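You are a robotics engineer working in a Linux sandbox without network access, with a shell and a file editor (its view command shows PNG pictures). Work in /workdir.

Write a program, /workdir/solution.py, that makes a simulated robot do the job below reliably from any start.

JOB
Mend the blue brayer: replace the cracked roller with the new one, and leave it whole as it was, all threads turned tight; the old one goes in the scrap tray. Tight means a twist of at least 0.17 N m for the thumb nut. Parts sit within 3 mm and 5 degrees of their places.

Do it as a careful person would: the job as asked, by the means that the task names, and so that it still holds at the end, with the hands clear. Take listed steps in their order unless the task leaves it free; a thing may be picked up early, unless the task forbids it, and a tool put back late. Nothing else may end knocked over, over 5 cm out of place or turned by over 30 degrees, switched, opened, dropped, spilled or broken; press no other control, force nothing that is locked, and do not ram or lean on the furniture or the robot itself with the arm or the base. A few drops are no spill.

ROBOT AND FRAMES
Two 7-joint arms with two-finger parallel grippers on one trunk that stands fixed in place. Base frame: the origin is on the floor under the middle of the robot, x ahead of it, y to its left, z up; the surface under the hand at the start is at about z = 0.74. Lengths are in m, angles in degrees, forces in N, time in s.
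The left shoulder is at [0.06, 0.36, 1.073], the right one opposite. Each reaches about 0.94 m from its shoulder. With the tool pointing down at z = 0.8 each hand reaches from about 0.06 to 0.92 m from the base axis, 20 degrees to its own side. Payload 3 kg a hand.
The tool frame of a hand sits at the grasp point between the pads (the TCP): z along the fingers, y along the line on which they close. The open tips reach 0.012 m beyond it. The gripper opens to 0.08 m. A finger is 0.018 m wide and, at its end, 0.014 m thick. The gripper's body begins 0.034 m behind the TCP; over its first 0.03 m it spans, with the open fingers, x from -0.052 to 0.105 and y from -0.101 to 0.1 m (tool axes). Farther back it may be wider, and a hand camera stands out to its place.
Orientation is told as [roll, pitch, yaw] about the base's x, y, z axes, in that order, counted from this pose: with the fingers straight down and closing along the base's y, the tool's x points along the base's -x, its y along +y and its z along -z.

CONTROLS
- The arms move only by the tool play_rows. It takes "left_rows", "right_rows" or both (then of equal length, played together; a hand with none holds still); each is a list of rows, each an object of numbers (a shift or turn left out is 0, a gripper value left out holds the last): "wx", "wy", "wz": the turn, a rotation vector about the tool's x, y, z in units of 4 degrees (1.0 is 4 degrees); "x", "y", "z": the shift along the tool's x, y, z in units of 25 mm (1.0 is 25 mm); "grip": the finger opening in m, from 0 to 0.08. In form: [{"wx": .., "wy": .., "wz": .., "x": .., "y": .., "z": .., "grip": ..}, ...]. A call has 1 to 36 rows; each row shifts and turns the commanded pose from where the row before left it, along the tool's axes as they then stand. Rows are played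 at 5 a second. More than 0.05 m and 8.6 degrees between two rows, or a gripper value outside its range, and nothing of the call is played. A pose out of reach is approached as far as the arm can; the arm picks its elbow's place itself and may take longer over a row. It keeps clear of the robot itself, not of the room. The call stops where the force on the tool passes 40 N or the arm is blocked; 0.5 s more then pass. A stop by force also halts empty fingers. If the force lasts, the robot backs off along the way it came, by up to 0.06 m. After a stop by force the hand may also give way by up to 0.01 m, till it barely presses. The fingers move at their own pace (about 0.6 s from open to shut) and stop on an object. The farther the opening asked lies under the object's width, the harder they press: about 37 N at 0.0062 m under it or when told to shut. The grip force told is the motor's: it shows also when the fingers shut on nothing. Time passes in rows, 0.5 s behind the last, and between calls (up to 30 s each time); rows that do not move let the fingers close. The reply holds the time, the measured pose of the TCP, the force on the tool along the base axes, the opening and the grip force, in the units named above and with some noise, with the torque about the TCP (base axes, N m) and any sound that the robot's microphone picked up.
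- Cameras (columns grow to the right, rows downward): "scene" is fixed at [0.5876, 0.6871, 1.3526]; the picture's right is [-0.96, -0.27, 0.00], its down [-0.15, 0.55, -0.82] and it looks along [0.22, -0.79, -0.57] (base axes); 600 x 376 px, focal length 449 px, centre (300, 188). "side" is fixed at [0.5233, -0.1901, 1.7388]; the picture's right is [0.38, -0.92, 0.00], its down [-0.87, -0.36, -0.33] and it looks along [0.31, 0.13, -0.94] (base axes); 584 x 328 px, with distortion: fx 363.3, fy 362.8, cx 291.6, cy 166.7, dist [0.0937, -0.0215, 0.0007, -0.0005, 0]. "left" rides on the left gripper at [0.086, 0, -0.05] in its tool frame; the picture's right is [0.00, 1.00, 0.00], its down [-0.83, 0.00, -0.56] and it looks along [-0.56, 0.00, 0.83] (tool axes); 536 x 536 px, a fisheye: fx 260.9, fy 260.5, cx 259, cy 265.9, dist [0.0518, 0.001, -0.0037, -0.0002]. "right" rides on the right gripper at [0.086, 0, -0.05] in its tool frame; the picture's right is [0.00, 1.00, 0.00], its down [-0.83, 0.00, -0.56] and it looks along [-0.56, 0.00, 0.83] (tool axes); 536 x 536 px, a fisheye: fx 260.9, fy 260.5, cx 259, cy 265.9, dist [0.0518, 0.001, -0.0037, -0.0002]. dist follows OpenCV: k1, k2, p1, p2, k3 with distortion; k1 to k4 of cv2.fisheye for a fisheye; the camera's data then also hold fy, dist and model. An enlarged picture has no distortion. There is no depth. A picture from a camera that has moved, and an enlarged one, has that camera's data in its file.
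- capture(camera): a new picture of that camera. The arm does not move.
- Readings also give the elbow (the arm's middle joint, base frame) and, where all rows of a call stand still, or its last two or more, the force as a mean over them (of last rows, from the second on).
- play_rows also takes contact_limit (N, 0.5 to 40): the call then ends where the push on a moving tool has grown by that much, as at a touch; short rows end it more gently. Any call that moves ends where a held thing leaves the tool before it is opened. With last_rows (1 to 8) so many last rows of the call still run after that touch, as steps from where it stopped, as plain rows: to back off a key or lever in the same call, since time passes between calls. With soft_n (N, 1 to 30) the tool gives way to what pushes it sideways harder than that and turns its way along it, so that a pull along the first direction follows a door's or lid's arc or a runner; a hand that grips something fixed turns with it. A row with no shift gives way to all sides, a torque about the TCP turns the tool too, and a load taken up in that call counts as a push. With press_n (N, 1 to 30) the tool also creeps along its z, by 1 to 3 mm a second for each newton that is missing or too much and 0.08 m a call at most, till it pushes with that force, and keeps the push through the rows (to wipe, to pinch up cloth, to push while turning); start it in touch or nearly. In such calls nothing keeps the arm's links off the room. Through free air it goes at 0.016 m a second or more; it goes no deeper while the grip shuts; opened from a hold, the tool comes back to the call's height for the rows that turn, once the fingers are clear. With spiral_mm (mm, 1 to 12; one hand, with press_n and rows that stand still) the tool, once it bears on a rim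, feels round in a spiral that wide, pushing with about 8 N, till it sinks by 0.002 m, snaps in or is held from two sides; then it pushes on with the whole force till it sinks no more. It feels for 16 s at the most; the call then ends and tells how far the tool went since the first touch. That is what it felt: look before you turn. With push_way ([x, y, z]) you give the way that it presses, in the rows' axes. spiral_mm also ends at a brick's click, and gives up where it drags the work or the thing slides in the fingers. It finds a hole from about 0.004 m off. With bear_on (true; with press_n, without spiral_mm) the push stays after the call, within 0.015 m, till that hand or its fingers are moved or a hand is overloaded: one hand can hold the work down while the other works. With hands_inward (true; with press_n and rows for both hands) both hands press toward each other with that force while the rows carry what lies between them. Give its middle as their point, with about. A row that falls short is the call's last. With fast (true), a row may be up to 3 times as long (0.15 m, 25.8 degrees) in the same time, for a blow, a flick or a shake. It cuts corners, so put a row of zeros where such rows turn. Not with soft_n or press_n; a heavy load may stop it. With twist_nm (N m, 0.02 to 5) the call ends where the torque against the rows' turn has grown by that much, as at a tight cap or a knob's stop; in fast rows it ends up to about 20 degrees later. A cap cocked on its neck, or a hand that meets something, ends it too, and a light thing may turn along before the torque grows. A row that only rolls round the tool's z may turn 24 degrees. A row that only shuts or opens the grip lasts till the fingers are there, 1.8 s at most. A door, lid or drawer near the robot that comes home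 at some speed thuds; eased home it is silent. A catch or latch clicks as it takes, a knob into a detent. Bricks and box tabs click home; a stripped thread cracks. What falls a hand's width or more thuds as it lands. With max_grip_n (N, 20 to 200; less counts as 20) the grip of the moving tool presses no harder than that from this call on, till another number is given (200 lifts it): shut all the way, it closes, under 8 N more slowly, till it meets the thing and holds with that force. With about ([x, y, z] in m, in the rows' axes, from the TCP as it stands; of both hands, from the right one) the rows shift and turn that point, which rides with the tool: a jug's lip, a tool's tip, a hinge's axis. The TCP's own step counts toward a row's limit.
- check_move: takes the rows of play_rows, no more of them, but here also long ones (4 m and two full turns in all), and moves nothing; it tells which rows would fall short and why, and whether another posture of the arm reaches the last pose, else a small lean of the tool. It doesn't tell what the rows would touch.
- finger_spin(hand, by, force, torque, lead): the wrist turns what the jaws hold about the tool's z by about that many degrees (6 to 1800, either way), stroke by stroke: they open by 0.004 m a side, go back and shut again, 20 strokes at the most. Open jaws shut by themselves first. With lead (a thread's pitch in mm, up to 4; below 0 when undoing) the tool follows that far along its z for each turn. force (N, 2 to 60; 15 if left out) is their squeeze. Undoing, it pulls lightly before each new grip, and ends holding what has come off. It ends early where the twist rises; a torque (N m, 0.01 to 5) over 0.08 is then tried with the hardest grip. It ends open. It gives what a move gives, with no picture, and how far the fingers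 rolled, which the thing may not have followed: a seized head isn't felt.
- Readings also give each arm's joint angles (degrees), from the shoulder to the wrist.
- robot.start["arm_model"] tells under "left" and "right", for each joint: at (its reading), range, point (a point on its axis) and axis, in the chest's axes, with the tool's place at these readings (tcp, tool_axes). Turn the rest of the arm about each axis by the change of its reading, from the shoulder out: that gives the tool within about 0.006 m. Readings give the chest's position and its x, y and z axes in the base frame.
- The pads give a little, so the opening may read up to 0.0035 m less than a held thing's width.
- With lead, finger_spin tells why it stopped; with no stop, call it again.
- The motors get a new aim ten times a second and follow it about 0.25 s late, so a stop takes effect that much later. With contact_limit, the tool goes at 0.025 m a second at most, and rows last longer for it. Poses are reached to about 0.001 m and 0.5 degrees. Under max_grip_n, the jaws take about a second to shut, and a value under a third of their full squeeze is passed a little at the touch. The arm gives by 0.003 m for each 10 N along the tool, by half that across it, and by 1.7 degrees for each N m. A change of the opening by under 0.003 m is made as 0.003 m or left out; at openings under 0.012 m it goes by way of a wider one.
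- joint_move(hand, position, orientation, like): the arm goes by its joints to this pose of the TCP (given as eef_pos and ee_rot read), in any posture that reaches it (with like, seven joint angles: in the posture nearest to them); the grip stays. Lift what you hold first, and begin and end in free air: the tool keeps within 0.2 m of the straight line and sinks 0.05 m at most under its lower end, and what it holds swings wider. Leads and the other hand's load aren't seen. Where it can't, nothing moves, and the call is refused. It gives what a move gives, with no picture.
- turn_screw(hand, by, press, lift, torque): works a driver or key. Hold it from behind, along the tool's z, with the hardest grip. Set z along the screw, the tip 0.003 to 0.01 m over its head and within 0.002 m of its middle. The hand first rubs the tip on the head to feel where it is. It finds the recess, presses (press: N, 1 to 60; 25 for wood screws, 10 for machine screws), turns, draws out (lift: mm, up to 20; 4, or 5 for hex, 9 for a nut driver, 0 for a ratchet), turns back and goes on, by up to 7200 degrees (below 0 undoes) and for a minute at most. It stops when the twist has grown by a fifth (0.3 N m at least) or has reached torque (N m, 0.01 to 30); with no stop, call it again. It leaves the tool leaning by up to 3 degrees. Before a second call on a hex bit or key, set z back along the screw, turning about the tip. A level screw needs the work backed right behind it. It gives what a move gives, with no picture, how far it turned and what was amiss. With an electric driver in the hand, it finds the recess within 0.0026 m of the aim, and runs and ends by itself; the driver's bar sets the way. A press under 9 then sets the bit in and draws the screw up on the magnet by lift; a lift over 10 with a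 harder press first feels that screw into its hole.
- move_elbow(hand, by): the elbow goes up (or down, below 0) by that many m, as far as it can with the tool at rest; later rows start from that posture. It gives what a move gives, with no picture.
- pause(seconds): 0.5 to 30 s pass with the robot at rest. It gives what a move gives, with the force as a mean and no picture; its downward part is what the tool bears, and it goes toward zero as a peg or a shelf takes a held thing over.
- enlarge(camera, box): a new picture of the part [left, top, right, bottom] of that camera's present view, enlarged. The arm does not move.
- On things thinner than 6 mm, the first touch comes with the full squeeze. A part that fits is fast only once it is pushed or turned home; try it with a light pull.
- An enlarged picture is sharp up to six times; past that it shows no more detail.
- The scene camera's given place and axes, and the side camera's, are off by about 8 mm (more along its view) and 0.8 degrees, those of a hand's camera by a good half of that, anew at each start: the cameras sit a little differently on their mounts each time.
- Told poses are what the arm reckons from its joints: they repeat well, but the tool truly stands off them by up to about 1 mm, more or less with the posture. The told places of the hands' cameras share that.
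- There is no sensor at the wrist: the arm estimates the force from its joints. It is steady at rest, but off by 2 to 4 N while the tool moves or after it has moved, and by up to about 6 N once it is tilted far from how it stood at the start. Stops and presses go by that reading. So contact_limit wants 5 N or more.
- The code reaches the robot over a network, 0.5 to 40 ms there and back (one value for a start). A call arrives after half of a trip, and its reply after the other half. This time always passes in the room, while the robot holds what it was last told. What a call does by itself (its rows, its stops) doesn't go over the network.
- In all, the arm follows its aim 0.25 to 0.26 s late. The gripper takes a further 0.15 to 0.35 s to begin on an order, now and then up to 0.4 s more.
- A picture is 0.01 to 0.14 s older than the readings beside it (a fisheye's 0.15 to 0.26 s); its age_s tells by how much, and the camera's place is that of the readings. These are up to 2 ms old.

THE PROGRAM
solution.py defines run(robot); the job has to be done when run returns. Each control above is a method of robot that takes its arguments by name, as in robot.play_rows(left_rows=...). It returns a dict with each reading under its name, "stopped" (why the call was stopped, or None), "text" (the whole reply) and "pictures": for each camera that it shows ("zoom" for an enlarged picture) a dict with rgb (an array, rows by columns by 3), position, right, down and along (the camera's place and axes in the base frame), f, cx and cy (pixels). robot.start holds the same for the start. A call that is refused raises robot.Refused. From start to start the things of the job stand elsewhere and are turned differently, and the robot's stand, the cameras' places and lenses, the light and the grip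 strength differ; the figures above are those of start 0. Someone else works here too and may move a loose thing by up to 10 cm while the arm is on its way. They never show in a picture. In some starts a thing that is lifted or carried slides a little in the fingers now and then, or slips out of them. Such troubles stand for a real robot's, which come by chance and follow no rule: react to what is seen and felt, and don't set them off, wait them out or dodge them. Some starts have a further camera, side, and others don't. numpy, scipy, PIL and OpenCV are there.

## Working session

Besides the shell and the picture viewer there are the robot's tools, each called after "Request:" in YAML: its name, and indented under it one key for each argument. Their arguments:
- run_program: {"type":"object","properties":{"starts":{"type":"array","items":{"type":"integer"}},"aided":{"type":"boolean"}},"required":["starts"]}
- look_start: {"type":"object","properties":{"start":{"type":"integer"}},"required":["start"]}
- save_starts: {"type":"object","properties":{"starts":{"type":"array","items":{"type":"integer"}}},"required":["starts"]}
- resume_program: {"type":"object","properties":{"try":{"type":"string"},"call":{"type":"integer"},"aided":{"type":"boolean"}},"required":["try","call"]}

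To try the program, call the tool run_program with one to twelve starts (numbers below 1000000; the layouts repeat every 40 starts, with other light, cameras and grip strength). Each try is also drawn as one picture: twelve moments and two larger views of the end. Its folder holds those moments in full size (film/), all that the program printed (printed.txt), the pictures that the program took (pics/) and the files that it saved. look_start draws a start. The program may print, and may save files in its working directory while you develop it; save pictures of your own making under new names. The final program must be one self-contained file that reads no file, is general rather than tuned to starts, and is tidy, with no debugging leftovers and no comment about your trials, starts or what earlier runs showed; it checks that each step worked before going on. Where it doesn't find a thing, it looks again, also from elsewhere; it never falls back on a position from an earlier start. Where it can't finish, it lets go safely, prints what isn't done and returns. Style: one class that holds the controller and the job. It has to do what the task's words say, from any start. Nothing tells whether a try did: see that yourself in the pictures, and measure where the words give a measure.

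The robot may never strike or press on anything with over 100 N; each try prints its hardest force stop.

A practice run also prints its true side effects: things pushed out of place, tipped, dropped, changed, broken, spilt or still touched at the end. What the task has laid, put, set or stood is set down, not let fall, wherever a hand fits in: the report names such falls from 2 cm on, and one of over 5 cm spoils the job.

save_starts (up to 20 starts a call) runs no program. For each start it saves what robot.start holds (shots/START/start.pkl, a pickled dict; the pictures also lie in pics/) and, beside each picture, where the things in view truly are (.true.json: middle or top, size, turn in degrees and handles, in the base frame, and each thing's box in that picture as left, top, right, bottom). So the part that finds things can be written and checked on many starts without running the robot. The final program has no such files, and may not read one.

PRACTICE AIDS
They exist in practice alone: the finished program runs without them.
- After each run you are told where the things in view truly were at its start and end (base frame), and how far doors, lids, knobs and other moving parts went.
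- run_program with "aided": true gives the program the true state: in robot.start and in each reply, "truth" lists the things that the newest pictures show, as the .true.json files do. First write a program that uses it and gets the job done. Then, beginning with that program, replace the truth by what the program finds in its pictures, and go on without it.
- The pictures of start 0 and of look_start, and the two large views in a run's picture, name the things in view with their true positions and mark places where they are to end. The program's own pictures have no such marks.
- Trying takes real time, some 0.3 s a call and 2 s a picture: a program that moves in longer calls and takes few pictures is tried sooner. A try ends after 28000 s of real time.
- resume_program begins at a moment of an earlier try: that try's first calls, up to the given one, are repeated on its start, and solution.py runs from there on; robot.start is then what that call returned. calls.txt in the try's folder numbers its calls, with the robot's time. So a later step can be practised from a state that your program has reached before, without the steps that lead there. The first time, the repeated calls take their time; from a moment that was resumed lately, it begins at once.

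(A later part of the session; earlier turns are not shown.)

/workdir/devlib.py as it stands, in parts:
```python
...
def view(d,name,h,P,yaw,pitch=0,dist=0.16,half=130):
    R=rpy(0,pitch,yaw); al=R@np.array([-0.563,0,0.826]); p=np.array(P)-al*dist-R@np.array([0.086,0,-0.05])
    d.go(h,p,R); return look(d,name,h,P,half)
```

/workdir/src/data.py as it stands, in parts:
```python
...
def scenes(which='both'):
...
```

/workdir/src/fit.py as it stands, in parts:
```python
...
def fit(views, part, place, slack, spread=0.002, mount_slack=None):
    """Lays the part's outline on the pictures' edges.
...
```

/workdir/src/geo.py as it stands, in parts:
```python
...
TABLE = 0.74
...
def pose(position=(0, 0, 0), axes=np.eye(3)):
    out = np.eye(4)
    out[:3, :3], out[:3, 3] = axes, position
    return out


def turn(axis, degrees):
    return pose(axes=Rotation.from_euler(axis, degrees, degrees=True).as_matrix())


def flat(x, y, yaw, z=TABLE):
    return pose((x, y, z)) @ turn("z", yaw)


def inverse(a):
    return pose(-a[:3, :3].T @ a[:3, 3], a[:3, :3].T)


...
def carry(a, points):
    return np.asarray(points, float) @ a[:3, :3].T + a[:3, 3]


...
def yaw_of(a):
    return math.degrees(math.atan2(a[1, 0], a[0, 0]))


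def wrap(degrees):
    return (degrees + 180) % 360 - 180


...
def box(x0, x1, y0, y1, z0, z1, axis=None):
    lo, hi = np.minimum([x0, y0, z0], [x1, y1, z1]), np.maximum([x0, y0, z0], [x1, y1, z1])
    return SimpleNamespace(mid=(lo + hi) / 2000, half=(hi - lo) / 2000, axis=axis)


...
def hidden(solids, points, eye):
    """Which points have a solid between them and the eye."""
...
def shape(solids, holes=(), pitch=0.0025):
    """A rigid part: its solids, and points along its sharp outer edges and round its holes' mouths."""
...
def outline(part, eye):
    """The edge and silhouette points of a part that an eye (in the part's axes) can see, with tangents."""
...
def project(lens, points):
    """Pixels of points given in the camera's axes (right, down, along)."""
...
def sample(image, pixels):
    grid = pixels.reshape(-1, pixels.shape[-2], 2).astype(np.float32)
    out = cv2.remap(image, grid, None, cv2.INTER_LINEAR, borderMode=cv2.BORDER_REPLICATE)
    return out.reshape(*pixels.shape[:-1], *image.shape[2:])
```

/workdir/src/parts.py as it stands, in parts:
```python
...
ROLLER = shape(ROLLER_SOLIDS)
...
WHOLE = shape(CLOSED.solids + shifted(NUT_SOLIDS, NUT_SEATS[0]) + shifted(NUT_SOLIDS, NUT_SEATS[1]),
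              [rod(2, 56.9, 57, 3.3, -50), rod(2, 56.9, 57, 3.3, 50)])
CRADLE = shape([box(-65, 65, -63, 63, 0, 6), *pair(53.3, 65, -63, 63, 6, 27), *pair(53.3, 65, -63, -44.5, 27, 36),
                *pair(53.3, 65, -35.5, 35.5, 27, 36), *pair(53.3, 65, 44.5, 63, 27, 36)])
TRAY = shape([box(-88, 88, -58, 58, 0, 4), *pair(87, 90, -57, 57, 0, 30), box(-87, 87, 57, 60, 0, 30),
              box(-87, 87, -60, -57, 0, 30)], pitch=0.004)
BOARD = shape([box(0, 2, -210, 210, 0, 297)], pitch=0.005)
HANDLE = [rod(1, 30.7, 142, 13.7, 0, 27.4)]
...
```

View /workdir/view/a.jpg

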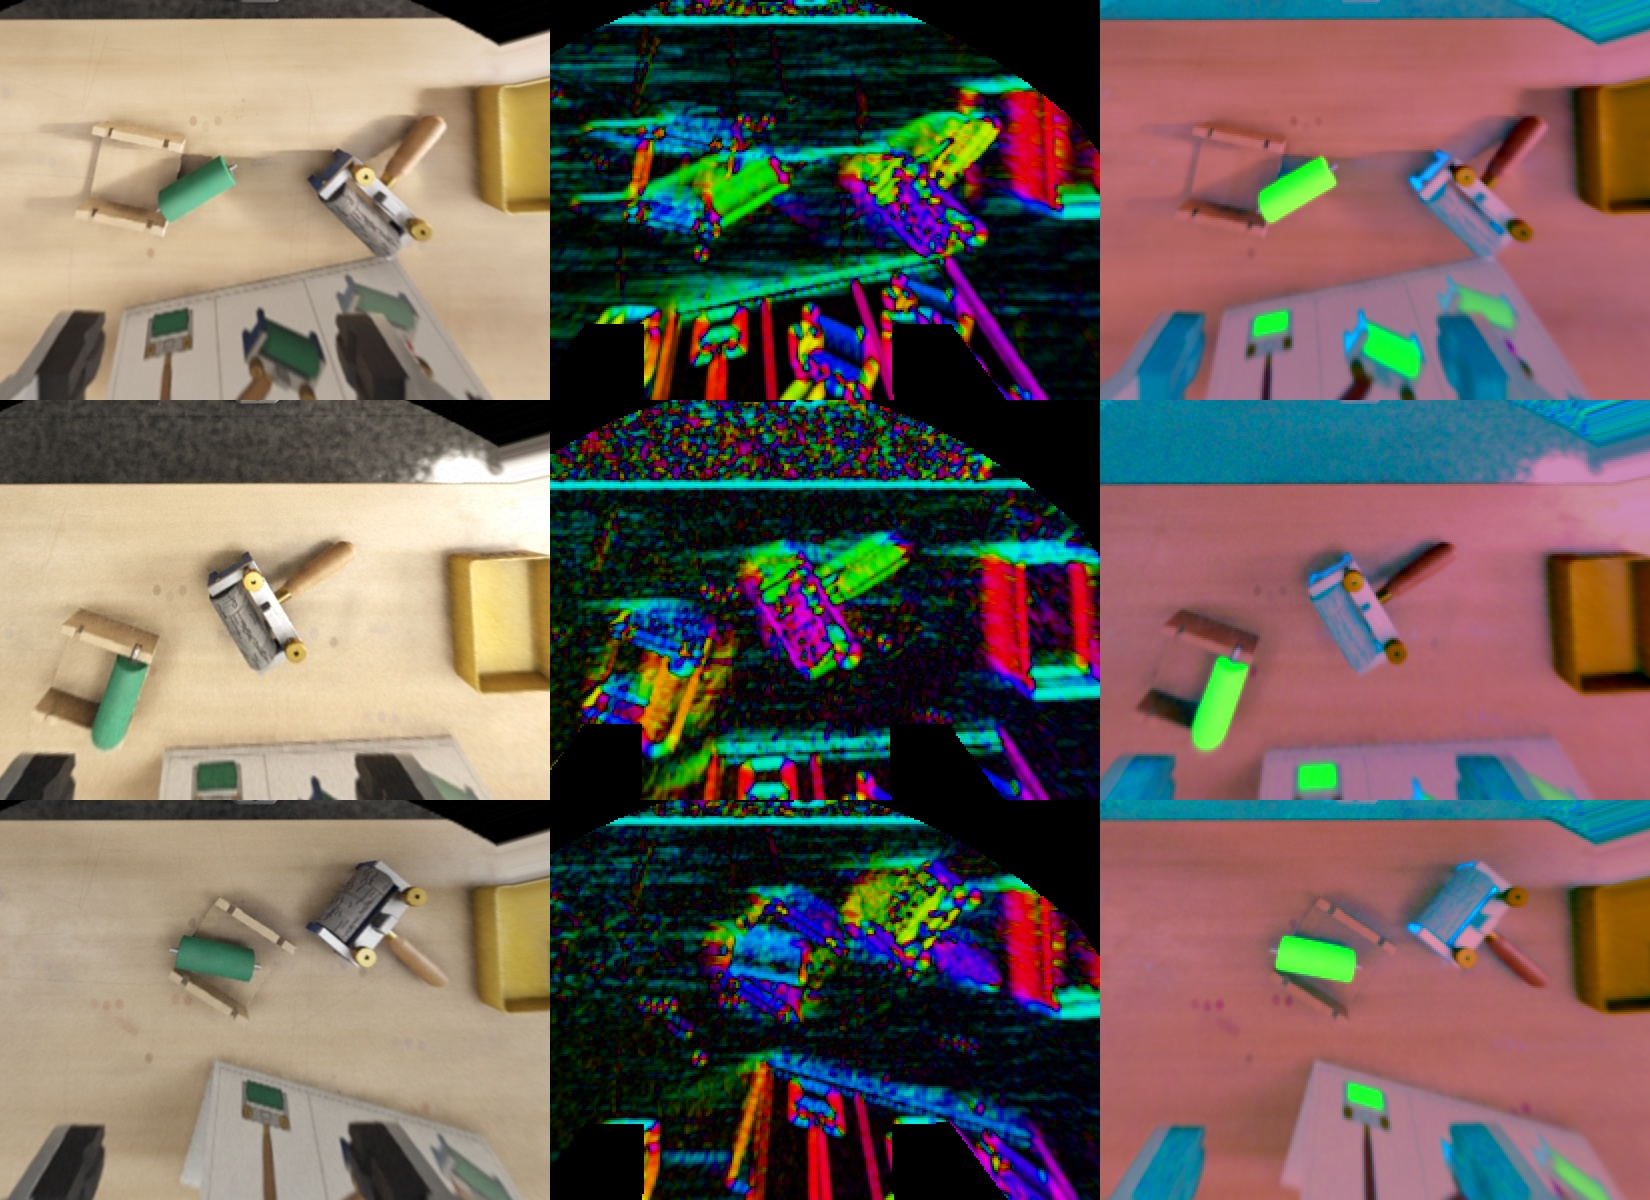

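```bash
cd /workdir/src && cat > find.py <<'EOF'
from fit import *
from parts import *

CELL = 0.003
GROUND = np.stack(np.meshgrid(np.arange(0.3, 1.26, CELL), np.arange(-0.72, 0.72, CELL), TABLE, indexing="ij"), -1)[:, :, 0]


def patch(sign, solid):
    """Points on a flat box and just round it, weighted so that they sum up how its colour stands out."""
    wide = solid.half > 0
    steps = [np.linspace(-h, h, 7) if h else [0.0] for h in solid.half]
    inner = np.stack(np.meshgrid(*steps), -1).reshape(-1, 3)
    border = inner[np.any(np.abs(inner[:, wide]) > 0.99 * solid.half[wide], axis=1)]
    outer = border / np.maximum(solid.half, 1e-9) * (solid.half + 0.012)
    weights = np.r_[np.full(len(inner), sign / len(inner)), np.full(len(outer), -sign / len(outer))]
    return solid.mid + np.r_[0.85 * inner, outer], weights


def screened(view, points):
    out = np.zeros(len(points), bool)
    for solids, at in view.screens:
        out |= hidden(solids, carry(inverse(at), points), (inverse(at) @ view.camera)[:3, 3])
    return out


def plan_view(view):
    """The picture laid on the table: its colour against the table's, and its edges as exp(2i * direction)."""
    fine = cv2.resize(GROUND, None, fx=2, fy=2)
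    pixels = project(view.lens, carry(inverse(view.camera), fine))
    gx, gy = (cv2.Sobel(sample(view.image, pixels), cv2.CV_32F, *d, scale=1 / 8) for d in ((1, 0), (0, 1)))
    edges = ((gx + 1j * gy) ** 2).sum(-1).conj()
    power = np.abs(edges)
    edges /= np.maximum(power, 2 * cv2.GaussianBlur(power, (0, 0), 2.5)) + 0.01 ** 2
    edges = cv2.resize(cv2.GaussianBlur(np.dstack([edges.real, edges.imag]), (0, 0), 1.0), None, fx=0.5, fy=0.5) @ [1, 1j]
    pixels = cv2.resize(pixels, None, fx=0.5, fy=0.5)
    seen = np.all((pixels > 3) & (pixels < np.array(view.rgb.shape[1::-1]) - 4), axis=-1)
    seen &= np.hypot(pixels[..., 0] - view.lens["cx"], pixels[..., 1] - view.lens["cy"]) < 1.08 * view.lens["f"]
    colour = np.log(sample(cv2.GaussianBlur(view.rgb.astype(np.float32), (0, 0), 1.5), pixels) + 8)
    middle = seen & (np.abs(GROUND[..., 0] - 0.74) < 0.12) & (np.abs(GROUND[..., 1]) < 0.4)
    colour -= np.median(colour[middle], axis=0)
    seen[seen] = ~screened(view, GROUND[seen])
    seen = cv2.erode(seen.astype(np.uint8), np.ones((3, 3))) > 0
    return SimpleNamespace(seen=seen, edges=edges * seen, light=colour.mean(-1), blue=(colour[..., 2] - colour[..., 0]) * seen)


def search(view, plan, kind, where, count=4):
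    """The likeliest places of a thing lying on the table, by its outline and its colours."""
    eye, part = view.camera[:3, 3], kind.part
    tint = np.clip(plan.blue / kind.tint, -1, 1)
    spots, worth = np.zeros((0, 3)), np.zeros(0)
    if kind.patches:
        spots, worth = (np.concatenate(c) for c in zip(*kind.patches))
        where = where & (cv2.dilate((tint > 0.6).astype(np.uint8), np.ones((21, 21))) > 0)
    tile = max(8, int(0.26 * (eye[2] - TABLE) / CELL))
    cells, stride = np.argwhere(where), [where.shape[1], 1]
    outlines, found = {}, []
    for key in np.unique(cells // tile, axis=0):
        mine = cells[np.all(cells // tile == key, axis=1)]
        centre = np.round(mine.mean(0)).astype(int)
        for yaw in np.arange(0, kind.period, np.degrees(0.011 / np.ptp(part.points, axis=0).max())):
            place = flat(*GROUND[tuple(centre)][:2], yaw) @ kind.rest
            way = carry(inverse(place), eye)
            way = tuple(np.round(way / np.linalg.norm(way) * 4))
            if way not in outlines:
                points, tangents = outline(part, np.array(way) * 0.1)
                low = np.flatnonzero(carry(kind.rest, points)[:, 2] < 0.06)
                low = low[::1 + len(low) // 200]
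                outlines[way] = np.r_[points[low], points[low] + 1e-3 * tangents[low], spots]
            points = carry(place, outlines[way])
            scale = (eye[2] - TABLE) / (eye[2] - points[:, 2])
            shadow = eye[:2] + (points[:, :2] - eye[:2]) * scale[:, None]
            n = (len(points) - len(spots)) // 2
            way = (shadow[n:2 * n] - shadow[:n]) @ [1, 1j]
            weight = np.conj(way ** 2) / (np.abs(way) + 1e-9) / np.abs(way).sum()
            shift = np.round((mine - centre) * scale.mean()).astype(int)
            at, by = np.round((shadow - GROUND[0, 0, :2]) / CELL).astype(int) @ stride, (shift @ stride)[:, None]
            score = 2 * (plan.edges.take(at[:n] + by, mode="clip") @ weight).real + tint.take(at[2 * n:] + by, mode="clip") @ worth
            best = score.argmax()
            found.append((score[best], *(GROUND[tuple(centre)][:2] + shift[best] * CELL / scale.mean()), yaw))
    kept = []
    for score, x, y, yaw in sorted(found, reverse=True):
        if len(kept) < count and all(math.hypot(x - k[1], y - k[2]) > 0.015 or abs(wrap((yaw - k[3]) * 360 / kind.period)) > 30 for k in kept):
            kept.append((score, x, y, yaw))
    return kept


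def kind(part, tint=1.0, patches=(), period=180, rest=np.eye(4), extra=()):
    return SimpleNamespace(part=part, tint=tint, patches=[patch(*p) for p in patches], period=period, rest=rest, bulk=part.solids + list(extra))


KINDS = {
    "board": kind(BOARD, 0.15, [(1, box(0, 0, -210, 210, 0, 40))], 360, turn("y", 27)),
    "tray": kind(TRAY, -0.25, [(1, box(-90, 90, -60, 60, 15, 15))]),
    "brayer": kind(WHOLE, 0.18, [(0.5, box(-65, 65, -64, 6, 36, 36)), (-0.3, box(-11, 11, 50, 140, 27, 27)),
                                 (-0.15, box(-60, -40, -10, 10, 52, 52)), (-0.15, box(40, 60, -10, 10, 52, 52))], 360, extra=HANDLE),
    "new": kind(ROLLER, 0.55, [(1, box(-51, 51, -22, 22, 0, 0))], rest=pose((0, 0, 0.025))),
    "cradle": kind(CRADLE),
}
EOF
cat > t7.py <<'EOF'
from data import *
from find import *
import time
only=[int(a) for a in sys.argv[2:]]
for n,V,T in scenes(sys.argv[1]):
    if only and n not in only: continue
    line='%2d'%n; t0=time.time()
    for name,K in KINDS.items():
        if name not in T: continue
        for h,v in V.items():
            if (name=='tray' and h=='right') or (name in('new','cradle') and h=='left'): continue
            plan=plan_view(v)
            where=(GROUND[...,0]>T['tray'][0,3]-.17)&(GROUND[...,0]<1.05)&(np.abs(GROUND[...,1])<.5)
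            k=search(v,plan,K,where)
            tx,ty,tyaw=T[name][0,3],T[name][1,3],yaw_of(T[name])
            ok=[math.hypot(c[1]-tx,c[2]-ty)<.025 and abs(wrap((c[3]-tyaw)*360/K.period))<20 for c in k]
            line+=' | %s %s r%s %.2f/%.2f'%(h[0],name[:4],ok.index(True) if any(ok) else '-',k[ok.index(True)][0] if any(ok) else 0,max([c[0] for c,o in zip(k,ok) if not o]+[0]))
        for v in V.values(): v.screens.append((K.bulk,T[name]@(K.rest if name=='board' else np.eye(4))))
    print(line,'%.0fs'%(time.time()-t0),flush=True)
EOF
timeout 550 python3 t7.py survey
```

```text
40 | l tray r0 1.75/1.20 | l bray r0 1.33/0.80 | r bray r0 1.52/0.75 | r new r0 1.68/0.88 | r crad r0 0.52/0.41 6s
43 | l boar r2 1.15/1.22 | r boar r0 1.54/1.44 | l tray r0 1.68/1.32 | l bray r0 1.44/0.76 | r bray r0 1.72/0.87 | r new r0 1.69/1.04 | r crad r0 0.48/0.45 11s
47 | l boar r1 1.14/1.21 | r boar r0 1.49/1.29 | l tray r0 1.81/1.15 | l bray r0 1.63/0.83 | r bray r0 1.64/0.79 | r new r0 1.91/1.24 | r crad r0 0.41/0.26 14s
48 | l boar r0 1.34/1.22 | r boar r0 1.65/1.37 | l tray r0 1.72/1.04 | l bray r0 1.46/0.98 | r bray r0 1.30/0.70 | r new r0 1.80/1.07 | r crad r0 0.36/0.31 13s
53 | l boar r0 1.81/1.48 | r boar r0 1.57/1.32 | l tray r0 1.95/1.13 | l bray r0 1.71/0.88 | r bray r0 1.48/0.82 | r new r0 1.71/0.99 | r crad r0 0.62/0.40 16s
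56 | l boar r0 1.21/1.09 | r boar r0 1.14/1.12 | l tray r0 1.82/1.38 | l bray r0 1.72/0.82 | r bray r0 1.50/0.74 | r new r0 1.73/1.10 | r crad r0 0.49/0.42 14s
60 | l boar r0 1.40/1.29 | r boar r0 1.33/1.25 | l tray r0 1.63/1.13 | l bray r0 1.32/0.97 | r bray r0 1.72/0.78 | r new r0 1.70/1.42 | r crad r0 0.38/0.31 14s
73 | l boar r0 1.54/1.38 | r boar r0 1.40/1.32 | l tray r0 1.62/1.04 | l bray r0 1.50/0.89 | r bray r0 1.23/0.70 | r new r0 1.70/1.19 | r crad r0 0.40/0.39 18s
74 | l boar r0 1.63/1.49 | r boar r0 1.92/1.51 | l tray r0 2.00/1.23 | l bray r0 1.66/0.98 | r bray r0 1.54/0.71 | r new r0 1.90/0.98 | r crad r0 0.59/0.37 17s
77 | l boar r3 1.26/1.44 | r boar r1 1.08/1.08 | l tray r0 1.83/1.15 | l bray r0 1.62/0.94 | r bray r0 1.43/0.85 | r new r0 1.86/0.98 | r crad r0 0.48/0.27 17s
78 | l boar r0 1.44/1.35 | r boar r0 1.59/1.42 | l tray r0 1.93/1.13 | l bray r0 1.45/0.73 | r bray r0 1.62/0.85 | r new r0 1.84/1.15 | r crad r0 0.37/0.28 18s
79 | l boar r1 1.62/1.63 | r boar r0 1.59/1.47 | l tray r0 1.75/1.25 | l bray r0 1.64/0.90 | r bray r0 1.61/0.83 | r new r0 1.83/1.17 | r crad r0 0.55/0.34 14s
```

```bash
cd /workdir/src && cat > t9.py <<'EOF'
from data import *
from find import *
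import time
only=[int(a) for a in sys.argv[2:]]
for n,V,T in scenes(sys.argv[1]):
    if only and n not in only: continue
    line='%2d'%n; t0=time.time(); ims=[]; items=[]
    for name,K in KINDS.items():
        res=[]
        for h,v in V.items():
            plan=plan_view(v)
            where=(GROUND[...,0]>T['tray'][0,3]-.17)&(GROUND[...,0]<1.05)&(np.abs(GROUND[...,1])<.5)
            if name!='board': where&=cv2.dilate(plan.seen.astype(np.uint8),np.ones((9,9)))>0
            if name=='cradle' and h=='left': continue
            res+=[(c,h) for c in search(v,plan,K,where)]
        out=[]
        for (sc,x,y,yaw),h in sorted(res,reverse=True)[:5]:
            p=flat(x,y,yaw)@K.rest
            slack=[.006,.006,1e-5,1e-5,1e-5,.08] if name!='board' else [.006,.015,.004,.02,.01,.04]
            p,share,_=fit([V[h]],K.part,p,slack,.004)
            out.append((sc+2*share,sc,share,p,h))
        out.sort(key=lambda o:-o[0]); _,sc,share,p,h=out[0]
        far=[o for o in out if np.linalg.norm(o[3][:2,3]-p[:2,3])>.02]
        if name in T:
            d=inverse(T[name])@p; err='%4.0f %4.0f %4.1f'%(d[0,3]*1e3,d[1,3]*1e3,wrap(yaw_of(d)*360/K.period)*K.period/360)
        else: err='   ?    ?    ?'
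        line+=' |%s %s %.2f %.2f(%.2f)'%(name[:2]+h[0],err,sc,share,out[0][0]-far[0][0] if far else 9)
        for v in V.values(): v.screens.append((K.bulk,p))
    print(line,'%.0fs'%(time.time()-t0),flush=True)
EOF
(timeout 570 python3 t9.py survey > /tmp/a.txt &  timeout 570 python3 t9.py start $(seq 0 2 39) > /tmp/b.txt; wait); cat /tmp/a.txt /tmp/b.txt
```

```text
40 |bol    ?    ?    ? 1.26 0.74(0.82) |trl    7    4  0.6 1.75 0.66(0.93) |brr   -1    0 -0.4 1.52 0.61(1.49) |nel   -2    9 -0.7 1.89 0.89(1.70) |crr    0    4  0.7 0.52 0.48(0.55) 83s
43 |bor   17   -6 -1.3 1.54 0.91(0.71) |trr    8    1  0.5 1.56 0.80(1.02) |brr    6    3  0.0 1.72 0.70(1.75) |ner  -13   -6 -0.4 1.69 0.83(1.64) |crr    5   -8  0.3 0.50 0.64(0.66) 104s
47 |bor   -2    0 -0.4 1.49 0.75(1.43) |trr   -5   -1 -1.0 1.31 0.79(0.69) |brl   -6    4 -0.0 1.63 0.69(1.82) |ner   -0   -2  6.7 1.91 0.75(9.00) |crr   -1   -1  0.1 0.41 0.50(0.71) 86s
48 |bor    1    1  0.5 1.65 0.70(0.97) |trl   -8   -5  0.4 1.72 0.38(0.48) |brl   -3    5  0.9 1.46 0.55(1.33) |ner    8    3  1.1 1.80 0.57(9.00) |crr   -5    3  0.7 0.36 0.33(0.38) 96s
53 |bol    7    4 -0.5 1.81 0.78(1.14) |trl    6    3 -0.1 1.95 0.57(1.12) |brl    4    4 -0.1 1.71 0.70(1.87) |ner   -8    3  0.0 1.71 0.71(2.67) |crr   -3   -6 -0.2 0.52 0.58(0.77) 60s
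56 |bol   -1    4 -1.1 1.21 0.76(1.12) |trl   -0    5 -0.1 1.82 0.67(1.03) |brl   -4   -0 -0.5 1.72 0.71(1.75) |nel    1   -4  1.1 1.55 0.66(9.00) |crr   -2    3  0.6 0.47 0.62(0.82) 82s
 0 |bol    ?    ?    ? 1.10 0.55(0.47) |trl    1   -0  0.1 1.73 0.74(1.49) |brr   -5    2 -0.8 1.52 0.69(1.59) |nel    1    0 -0.6 1.89 0.92(1.71) |crr   -5    3  0.0 0.53 0.57(0.76) 66s
 2 |bol    ?    ?    ? 1.31 0.66(0.72) |trl   -8    2  0.4 1.76 0.52(0.72) |brr    4   -5  0.2 1.49 0.70(1.56) |ner   -9    1  1.7 1.56 0.59(0.92) |crr    5   -4  0.1 0.63 0.47(0.60) 87s
 4 |bol    ?    ?    ? 1.54 0.68(0.98) |trl    0   -2  0.4 1.80 0.70(1.04) |brr   -1   -1 -0.4 1.57 0.62(1.71) |nel   -1    0 -0.1 1.56 0.84(9.00) |crr    0   -0  0.2 0.48 0.50(0.55) 111s
 6 |bol    ?    ?    ? 1.11 0.65(0.80) |trl   -5    0  0.3 1.66 0.63(0.86) |brr    1    1 -0.2 1.54 0.69(1.73) |ner    2   -2 -0.9 1.74 0.83(9.00) |crr   -1    1 -0.3 0.57 0.50(0.50) 116s
 8 |bor    4  -13 -0.4 1.18 0.67(0.57) |trl    1   -2  0.1 1.95 0.68(1.50) |brr   -3   -3 -0.3 1.49 0.57(1.54) |nel    5   -1  0.5 1.61 0.81(1.42) |crr   -0   -9  0.2 0.38 0.44(0.56) 79s
```

```bash
cd /workdir/src && OMP_NUM_THREADS=1 OPENBLAS_NUM_THREADS=1 python3 -m cProfile -s tottime t9.py survey 43 | head -24; python3 t9.py survey 43
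```

```text
43 |bor   17   -6 -1.3 1.54 0.91(0.71) |trr    8    1  0.5 1.56 0.80(1.02) |brr    6    3  0.0 1.72 0.70(1.75) |ner  -13   -6 -0.4 1.69 0.83(1.64) |crr    5   -8  0.3 0.50 0.64(0.66) 14s
         5464244 function calls (5449529 primitive calls) in 14.889 seconds

   Ordered by: internal time

   ncalls  tottime  percall  cumtime  percall filename:lineno(function)
        9    4.812    0.535   11.351    1.261 find.py:46(search)
   172307    2.691    0.000    2.691    0.000 {method 'reduce' of 'numpy.ufunc' objects}
    86840    2.107    0.000    2.107    0.000 {method 'take' of 'numpy.ndarray' objects}
     1119    0.894    0.001    3.178    0.003 geo.py:87(hidden)
    90551    0.481    0.000    0.495    0.000 geo.py:36(carry)
    43558    0.354    0.000    0.600    0.000 geo.py:20(turn)
   149484    0.199    0.000    0.274    0.000 _twodim_base_impl.py:176(eye)
    87259    0.170    0.000    0.478    0.000 _methods.py:117(_mean)
   138300    0.157    0.000    0.409    0.000 geo.py:14(pose)
    46358    0.144    0.000    0.267    0.000 geo.py:28(inverse)
     2386    0.142    0.000    0.223    0.000 geo.py:161(project)
       10    0.123    0.012    2.455    0.246 find.py:26(plan_view)
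    87259    0.104    0.000    0.117    0.000 _methods.py:75(_count_reduce_items)
   130630    0.103    0.000    0.103    0.000 {method 'round' of 'numpy.ndarray' objects}
    48545    0.099    0.000    0.216    0.000 _linalg.py:2623(norm)
      879    0.094    0.000    1.889    0.002 geo.py:140(outline)
   103255    0.093    0.000    0.093    0.000 {method 'astype' of 'numpy.ndarray' objects}
      894    0.082    0.000    0.082    0.000 {remap}
43 |bor   17   -6 -1.3 1.54 0.91(0.71) |trr    8    1  0.5 1.56 0.80(1.02) |brr    6    3  0.0 1.72 0.70(1.75) |ner  -13   -6 -0.4 1.69 0.83(1.64) |crr    5   -8  0.3 0.50 0.64(0.66) 15s
```

```bash
cd /workdir/src && export OMP_NUM_THREADS=1 OPENBLAS_NUM_THREADS=1; (timeout 570 python3 t9.py both 60 73 74 77 78 79 $(seq 1 2 39) > /tmp/a.txt &  timeout 570 python3 t9.py start $(seq 10 2 39) > /tmp/b.txt; wait); cat /tmp/a.txt /tmp/b.txt | sed 's/  */ /g'
```

```text
60 |bol -0 -8 -2.3 1.40 0.74(1.23) |trr 2 8 0.6 1.40 0.75(0.90) |brr 1 -0 -0.3 1.72 0.66(1.61) |ner 8 -0 0.3 1.70 0.62(0.58) |crr 2 -1 -0.3 0.42 0.65(0.89) 13s
73 |bol 6 0 -1.3 1.54 0.84(0.91) |trl 2 -3 -0.9 1.62 0.60(0.60) |brl 0 -2 0.3 1.50 0.66(1.51) |ner 9 -5 0.9 1.70 0.54(1.27) |crr -16 7 -0.9 0.34 0.30(0.02) 15s
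74 |bor -5 3 -0.5 1.92 0.60(0.03) |trl 2 1 -0.2 2.00 0.64(1.48) |brl 1 -2 0.0 1.66 0.74(1.82) |ner -2 -6 0.7 1.90 0.75(2.73) |crr -5 3 -0.6 0.58 0.49(0.68) 15s
77 |bol 10 1 -179.9 1.43 0.70(0.10) |trl -2 -5 0.2 1.83 0.54(1.17) |brl 3 1 -0.2 1.62 0.73(1.65) |ner -4 -3 -0.4 1.86 0.63(1.25) |crr 1 -4 0.1 0.41 0.61(0.77) 15s
78 |bol 2 -4 -1.2 1.44 0.78(1.04) |trl -2 -2 -0.4 1.93 0.59(1.27) |brl -1 -4 -0.7 1.45 0.69(1.70) |ner 1 0 0.6 1.84 0.80(1.77) |crr -14 2 -1.1 0.32 0.26(0.01) 15s
79 |bol 7 -5 0.5 1.62 0.83(9.00) |trl 1 -6 0.7 1.75 0.64(1.06) |brr -7 2 -0.7 1.61 0.76(1.93) |ner 0 0 0.9 1.83 0.61(2.46) |crr -3 1 1.1 0.57 0.60(0.89) 13s
 1 |bor ? ? ? 1.38 0.71(1.17) |trl 10 -8 -0.3 1.68 0.58(0.36) |brl 14 -8 -0.3 1.40 0.59(1.10) |ner 1 -3 0.3 1.89 0.64(1.13) |crr 0 -9 0.3 0.36 0.33(0.06) 17s
 3 |bor -154 592 100.5 1.21 0.83(1.14) |trl -5 -3 -0.7 1.55 0.71(0.78) |brr 2 -14 -0.5 1.48 0.55(1.13) |ner 2 7 1.8 1.72 0.61(9.00) |crr -9 1 0.8 0.40 0.45(0.27) 12s
 5 |bol ? ? ? 1.80 0.82(1.73) |trl -6 2 0.5 1.85 0.70(1.14) |brl -5 4 0.5 1.66 0.71(1.70) |ner 4 4 -0.2 1.88 0.77(9.00) |crr -3 -0 -0.1 0.57 0.53(0.72) 14s
 7 |bol -81 -105 38.6 1.12 0.26(0.28) |trl -5 2 0.1 1.66 0.61(0.71) |brl -6 -4 -0.1 0.95 0.57(0.94) |ner -0 -6 9.9 1.68 0.61(9.00) |crr 3 -1 1.1 0.39 0.48(0.49) 14s
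 9 |bor ? ? ? 1.13 0.70(0.07) |trl 2 -3 -0.4 1.73 0.82(1.11) |brl 1 -3 -0.6 1.50 0.62(1.19) |nel -1 -8 0.8 1.62 0.67(0.59) |crr ? ? ? 0.44 0.45(0.25) 11s
11 |bor ? ? ? 1.31 0.69(0.79) |trr -9 -3 -0.3 1.50 0.76(0.97) |brr -3 0 0.3 1.58 0.68(1.63) |ner 7 -6 0.2 1.74 0.90(9.00) |crr -0 -1 0.8 0.53 0.56(0.48) 13s
13 |bol -398 272 161.4 1.14 0.45(0.08) |trl -8 -4 -0.8 1.84 0.57(1.10) |brr 2 -2 -0.2 1.50 0.63(1.44) |nel 2 5 -1.4 1.42 0.69(1.28) |crr -158 409 74.0 0.32 0.32(0.14) 17s
15 |bor ? ? ? 1.44 0.78(0.42) |trl 1 -1 -0.5 1.67 0.66(0.97) |brr -4 -5 -0.2 1.43 0.63(1.33) |ner 10 3 0.2 1.81 0.90(2.11) |crr -6 -6 -0.2 0.69 0.53(0.88) 16s
17 |bor ? ? ? 1.69 0.72(1.38) |trr 10 7 -0.3 1.39 0.79(0.91) |brr 5 5 -0.3 1.23 0.77(1.58) |ner 2 4 -1.0 1.94 0.81(9.00) |crr 4 1 -0.4 0.68 0.57(0.72) 14s
19 |bol ? ? ? 1.23 0.77(0.47) |trl 6 -2 0.8 1.65 0.73(0.82) |brl 11 -1 0.5 1.44 0.67(1.36) |ner 2 3 0.2 1.76 0.71(0.56) |crr -2 2 0.3 0.45 0.57(0.82) 14s
21 |bor ? ? ? 1.16 0.26(0.10) |trl -2 -2 0.3 1.72 0.68(0.74) |brr -11 -6 -0.6 1.42 0.67(1.75) |nel 1 -5 0.0 0.85 0.92(1.59) |crr -5 -8 -0.6 0.55 0.52(0.60) 11s
23 |bol ? ? ? 1.78 0.74(1.12) |trr 3 17 0.6 1.26 0.82(0.05) |brl -1 -0 -0.3 1.69 0.67(1.79) |nel 3 5 0.5 1.80 0.76(1.60) |crr 6 1 0.9 0.48 0.48(0.55) 14s
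25 |bor ? ? ? 1.27 0.96(0.50) |trl -8 -7 -0.1 1.87 0.43(1.08) |brl -6 -2 -0.2 1.57 0.57(1.34) |ner 4 -3 1.1 1.79 0.64(1.31) |crr 1 -2 0.6 0.53 0.46(0.29) 16s
27 |bol ? ? ? 1.21 0.28(0.04) |trl 3 -3 0.5 1.88 0.69(0.69) |brr -4 -3 -0.9 1.74 0.67(1.87) |ner -8 4 -0.1 1.74 0.82(1.78) |crr -8 1 -0.6 0.46 0.45(0.41) 18s
29 |bol ? ? ? 1.12 0.71(0.87) |trl 4 -9 -0.4 1.71 0.76(1.07) |brr -8 -5 -0.2 1.51 0.68(1.58) |nel 6 2 0.5 1.67 0.66(9.00) |crr 190 -195 -41.9 0.35 0.50(0.13) 14s
31 |bol ? ? ? 1.67 0.73(0.17) |trr -2 2 1.3 1.29 0.80(0.87) |brl 7 14 2.1 1.35 0.57(1.04) |nel 6 12 -0.5 1.64 0.64(0.58) |crr ? ? ? 0.32 0.41(0.18) 13s
33 |bol -230 -123 -122.8 1.30 0.51(0.14) |trl -4 -2 1.8 1.48 0.65(0.62) |brl -4 2 1.5 0.92 0.61(1.01) |ner -8 -13 -5.9 0.68 0.68(0.34) |crr 6 -1 0.5 0.27 0.69(0.57) 12s
35 |bor ? ? ? 1.52 0.81(0.25) |trl 0 -3 -0.3 1.71 0.72(1.40) |brr -2 -7 -0.5 1.61 0.68(1.60) |nel 4 5 0.1 1.80 0.79(9.00) |crr 4 -3 -0.0 0.66 0.59(0.72) 14s
37 |bol -1 -2 1.0 1.77 0.78(1.54) |trl -6 1 -0.2 1.73 0.68(1.23) |brl -5 1 0.0 1.66 0.67(1.65) |ner -6 -2 -0.4 1.54 0.57(9.00) |crr -367 214 -80.1 0.30 0.31(0.10) 12s
39 |bol -4 -11 0.9 1.45 0.78(1.07) |trl -11 -7 0.3 1.79 0.71(0.82) |brl -7 -11 0.0 1.60 0.58(1.59) |nel 8 14 1.9 1.30 0.49(0.51) |crr 1 -4 0.4 0.44 0.60(0.77) 13s
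10 |bor ? ? ? 1.50 0.81(0.80) |trr 17 9 1.1 1.34 0.72(0.13) |brr 10 -9 -0.0 1.45 0.64(0.48) |ner 8 -3 -0.4 1.66 0.86(0.63) |crr 9 -2 -0.3 0.73 0.57(0.94) 17s
12 |bol ? ? ? 1.31 0.65(0.70) |trl -5 8 0.8 1.77 0.55(0.85) |brr 4 -3 -0.8 1.51 0.66(1.36) |ner 0 -5 -0.5 1.85 0.91(0.47) |crr -10 -5 0.3 0.51 0.39(0.53) 14s
14 |bol ? ? ? 1.03 0.38(0.27) |trl 2 -4 0.3 1.76 0.67(1.14) |brr -2 4 -0.3 1.54 0.62(1.55) |ner 3 3 0.2 1.83 0.84(1.60) |crr -2 4 0.2 0.64 0.58(0.84) 15s
16 |bor 53 -118 106.2 1.25 0.35(0.31) |trl 7 -4 0.1 1.66 0.72(1.02) |brl 10 3 -0.7 1.47 0.63(0.31) |ner -9 -11 0.1 1.76 0.60(0.14) |crr -15 -7 0.2 0.32 0.42(0.22) 14s
18 |bor ? ? ? 1.30 0.79(1.18) |trl -0 -6 0.1 1.62 0.68(1.06) |brr -6 -2 -0.8 1.55 0.70(1.60) |ner -12 4 -0.9 1.57 0.91(9.00) |crr ? ? ? 0.49 0.50(0.58) 13s
20 |bol 11 7 -3.2 1.09 0.60(0.58) |trl 7 6 0.2 1.63 0.72(0.63) |brl 7 -3 0.5 1.39 0.63(1.37) |nel 20 -4 1.0 1.45 0.55(0.14) |crr -10 3 0.6 0.40 0.44(0.48) 13s
22 |bor ? ? ? 1.27 0.76(1.07) |trl -6 -8 0.2 1.89 0.57(1.04) |brr -3 -2 0.3 1.39 0.65(1.44) |nel -2 -2 0.2 1.70 0.85(9.00) |crr -15 -2 0.9 0.56 0.34(0.20) 14s
24 |bor ? ? ? 1.40 0.83(0.35) |trl 5 -4 -0.3 1.84 0.69(1.50) |brr -2 0 -0.2 1.60 0.62(1.60) |ner -3 1 0.6 2.01 0.82(1.68) |crr -0 1 -0.0 0.55 0.50(0.54) 16s
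26 |bol ? ? ? 1.17 0.38(0.36) |trr -4 1 1.2 1.25 0.82(0.86) |brr -0 1 -0.8 1.43 0.64(1.53) |nel -16 -10 1.6 1.44 0.70(1.23) |crr -1 2 -0.1 0.54 0.51(0.64) 15s
28 |bor ? ? ? 1.11 0.72(1.04) |trl 5 4 0.1 1.80 0.69(1.05) |brl 4 2 0.1 1.59 0.61(1.38) |ner -6 -8 -0.2 1.73 0.89(1.58) |crr -3 -9 -0.1 0.68 0.59(0.89) 15s
30 |bor ? ? ? 1.49 0.77(1.18) |trl -11 -5 -0.5 1.77 0.69(1.17) |brr -2 2 -0.6 1.75 0.70(1.93) |ner 5 -3 0.2 2.07 0.84(2.19) |crr -3 4 -0.2 0.67 0.60(0.82) 14s
32 |bol ? ? ? 1.37 0.83(0.68) |trl 3 -9 -0.5 1.81 0.70(0.92) |brl 2 -11 -0.2 1.56 0.66(1.55) |ner -4 -2 -0.2 1.75 0.66(0.09) |crr -6 0 -0.1 0.41 0.50(0.48) 15s
34 |bor 1 1 1.0 1.69 0.69(1.07) |trl 2 2 -0.4 1.71 0.60(0.92) |brr -4 2 0.3 1.73 0.74(1.99) |ner 4 -1 0.4 1.88 0.74(1.95) |crr -3 -1 -0.1 0.51 0.65(1.10) 15s
36 |bol ? ? ? 1.46 0.74(0.83) |trl -3 2 0.5 1.83 0.50(1.05) |brl 4 5 0.1 1.60 0.63(1.64) |ner -3 1 0.2 1.89 0.87(2.18) |crr 1 4 0.2 0.43 0.46(0.59) 14s
38 |bol -351 422 -10.2 1.28 0.20(0.11) |trl -10 -1 0.1 1.34 0.65(0.58) |brr 1 -3 -0.7 1.59 0.58(1.51) |nel -4 4 1.5 1.72 0.79(9.00) |crr -1 -3 -0.7 0.48 0.45(0.27) 18s
```

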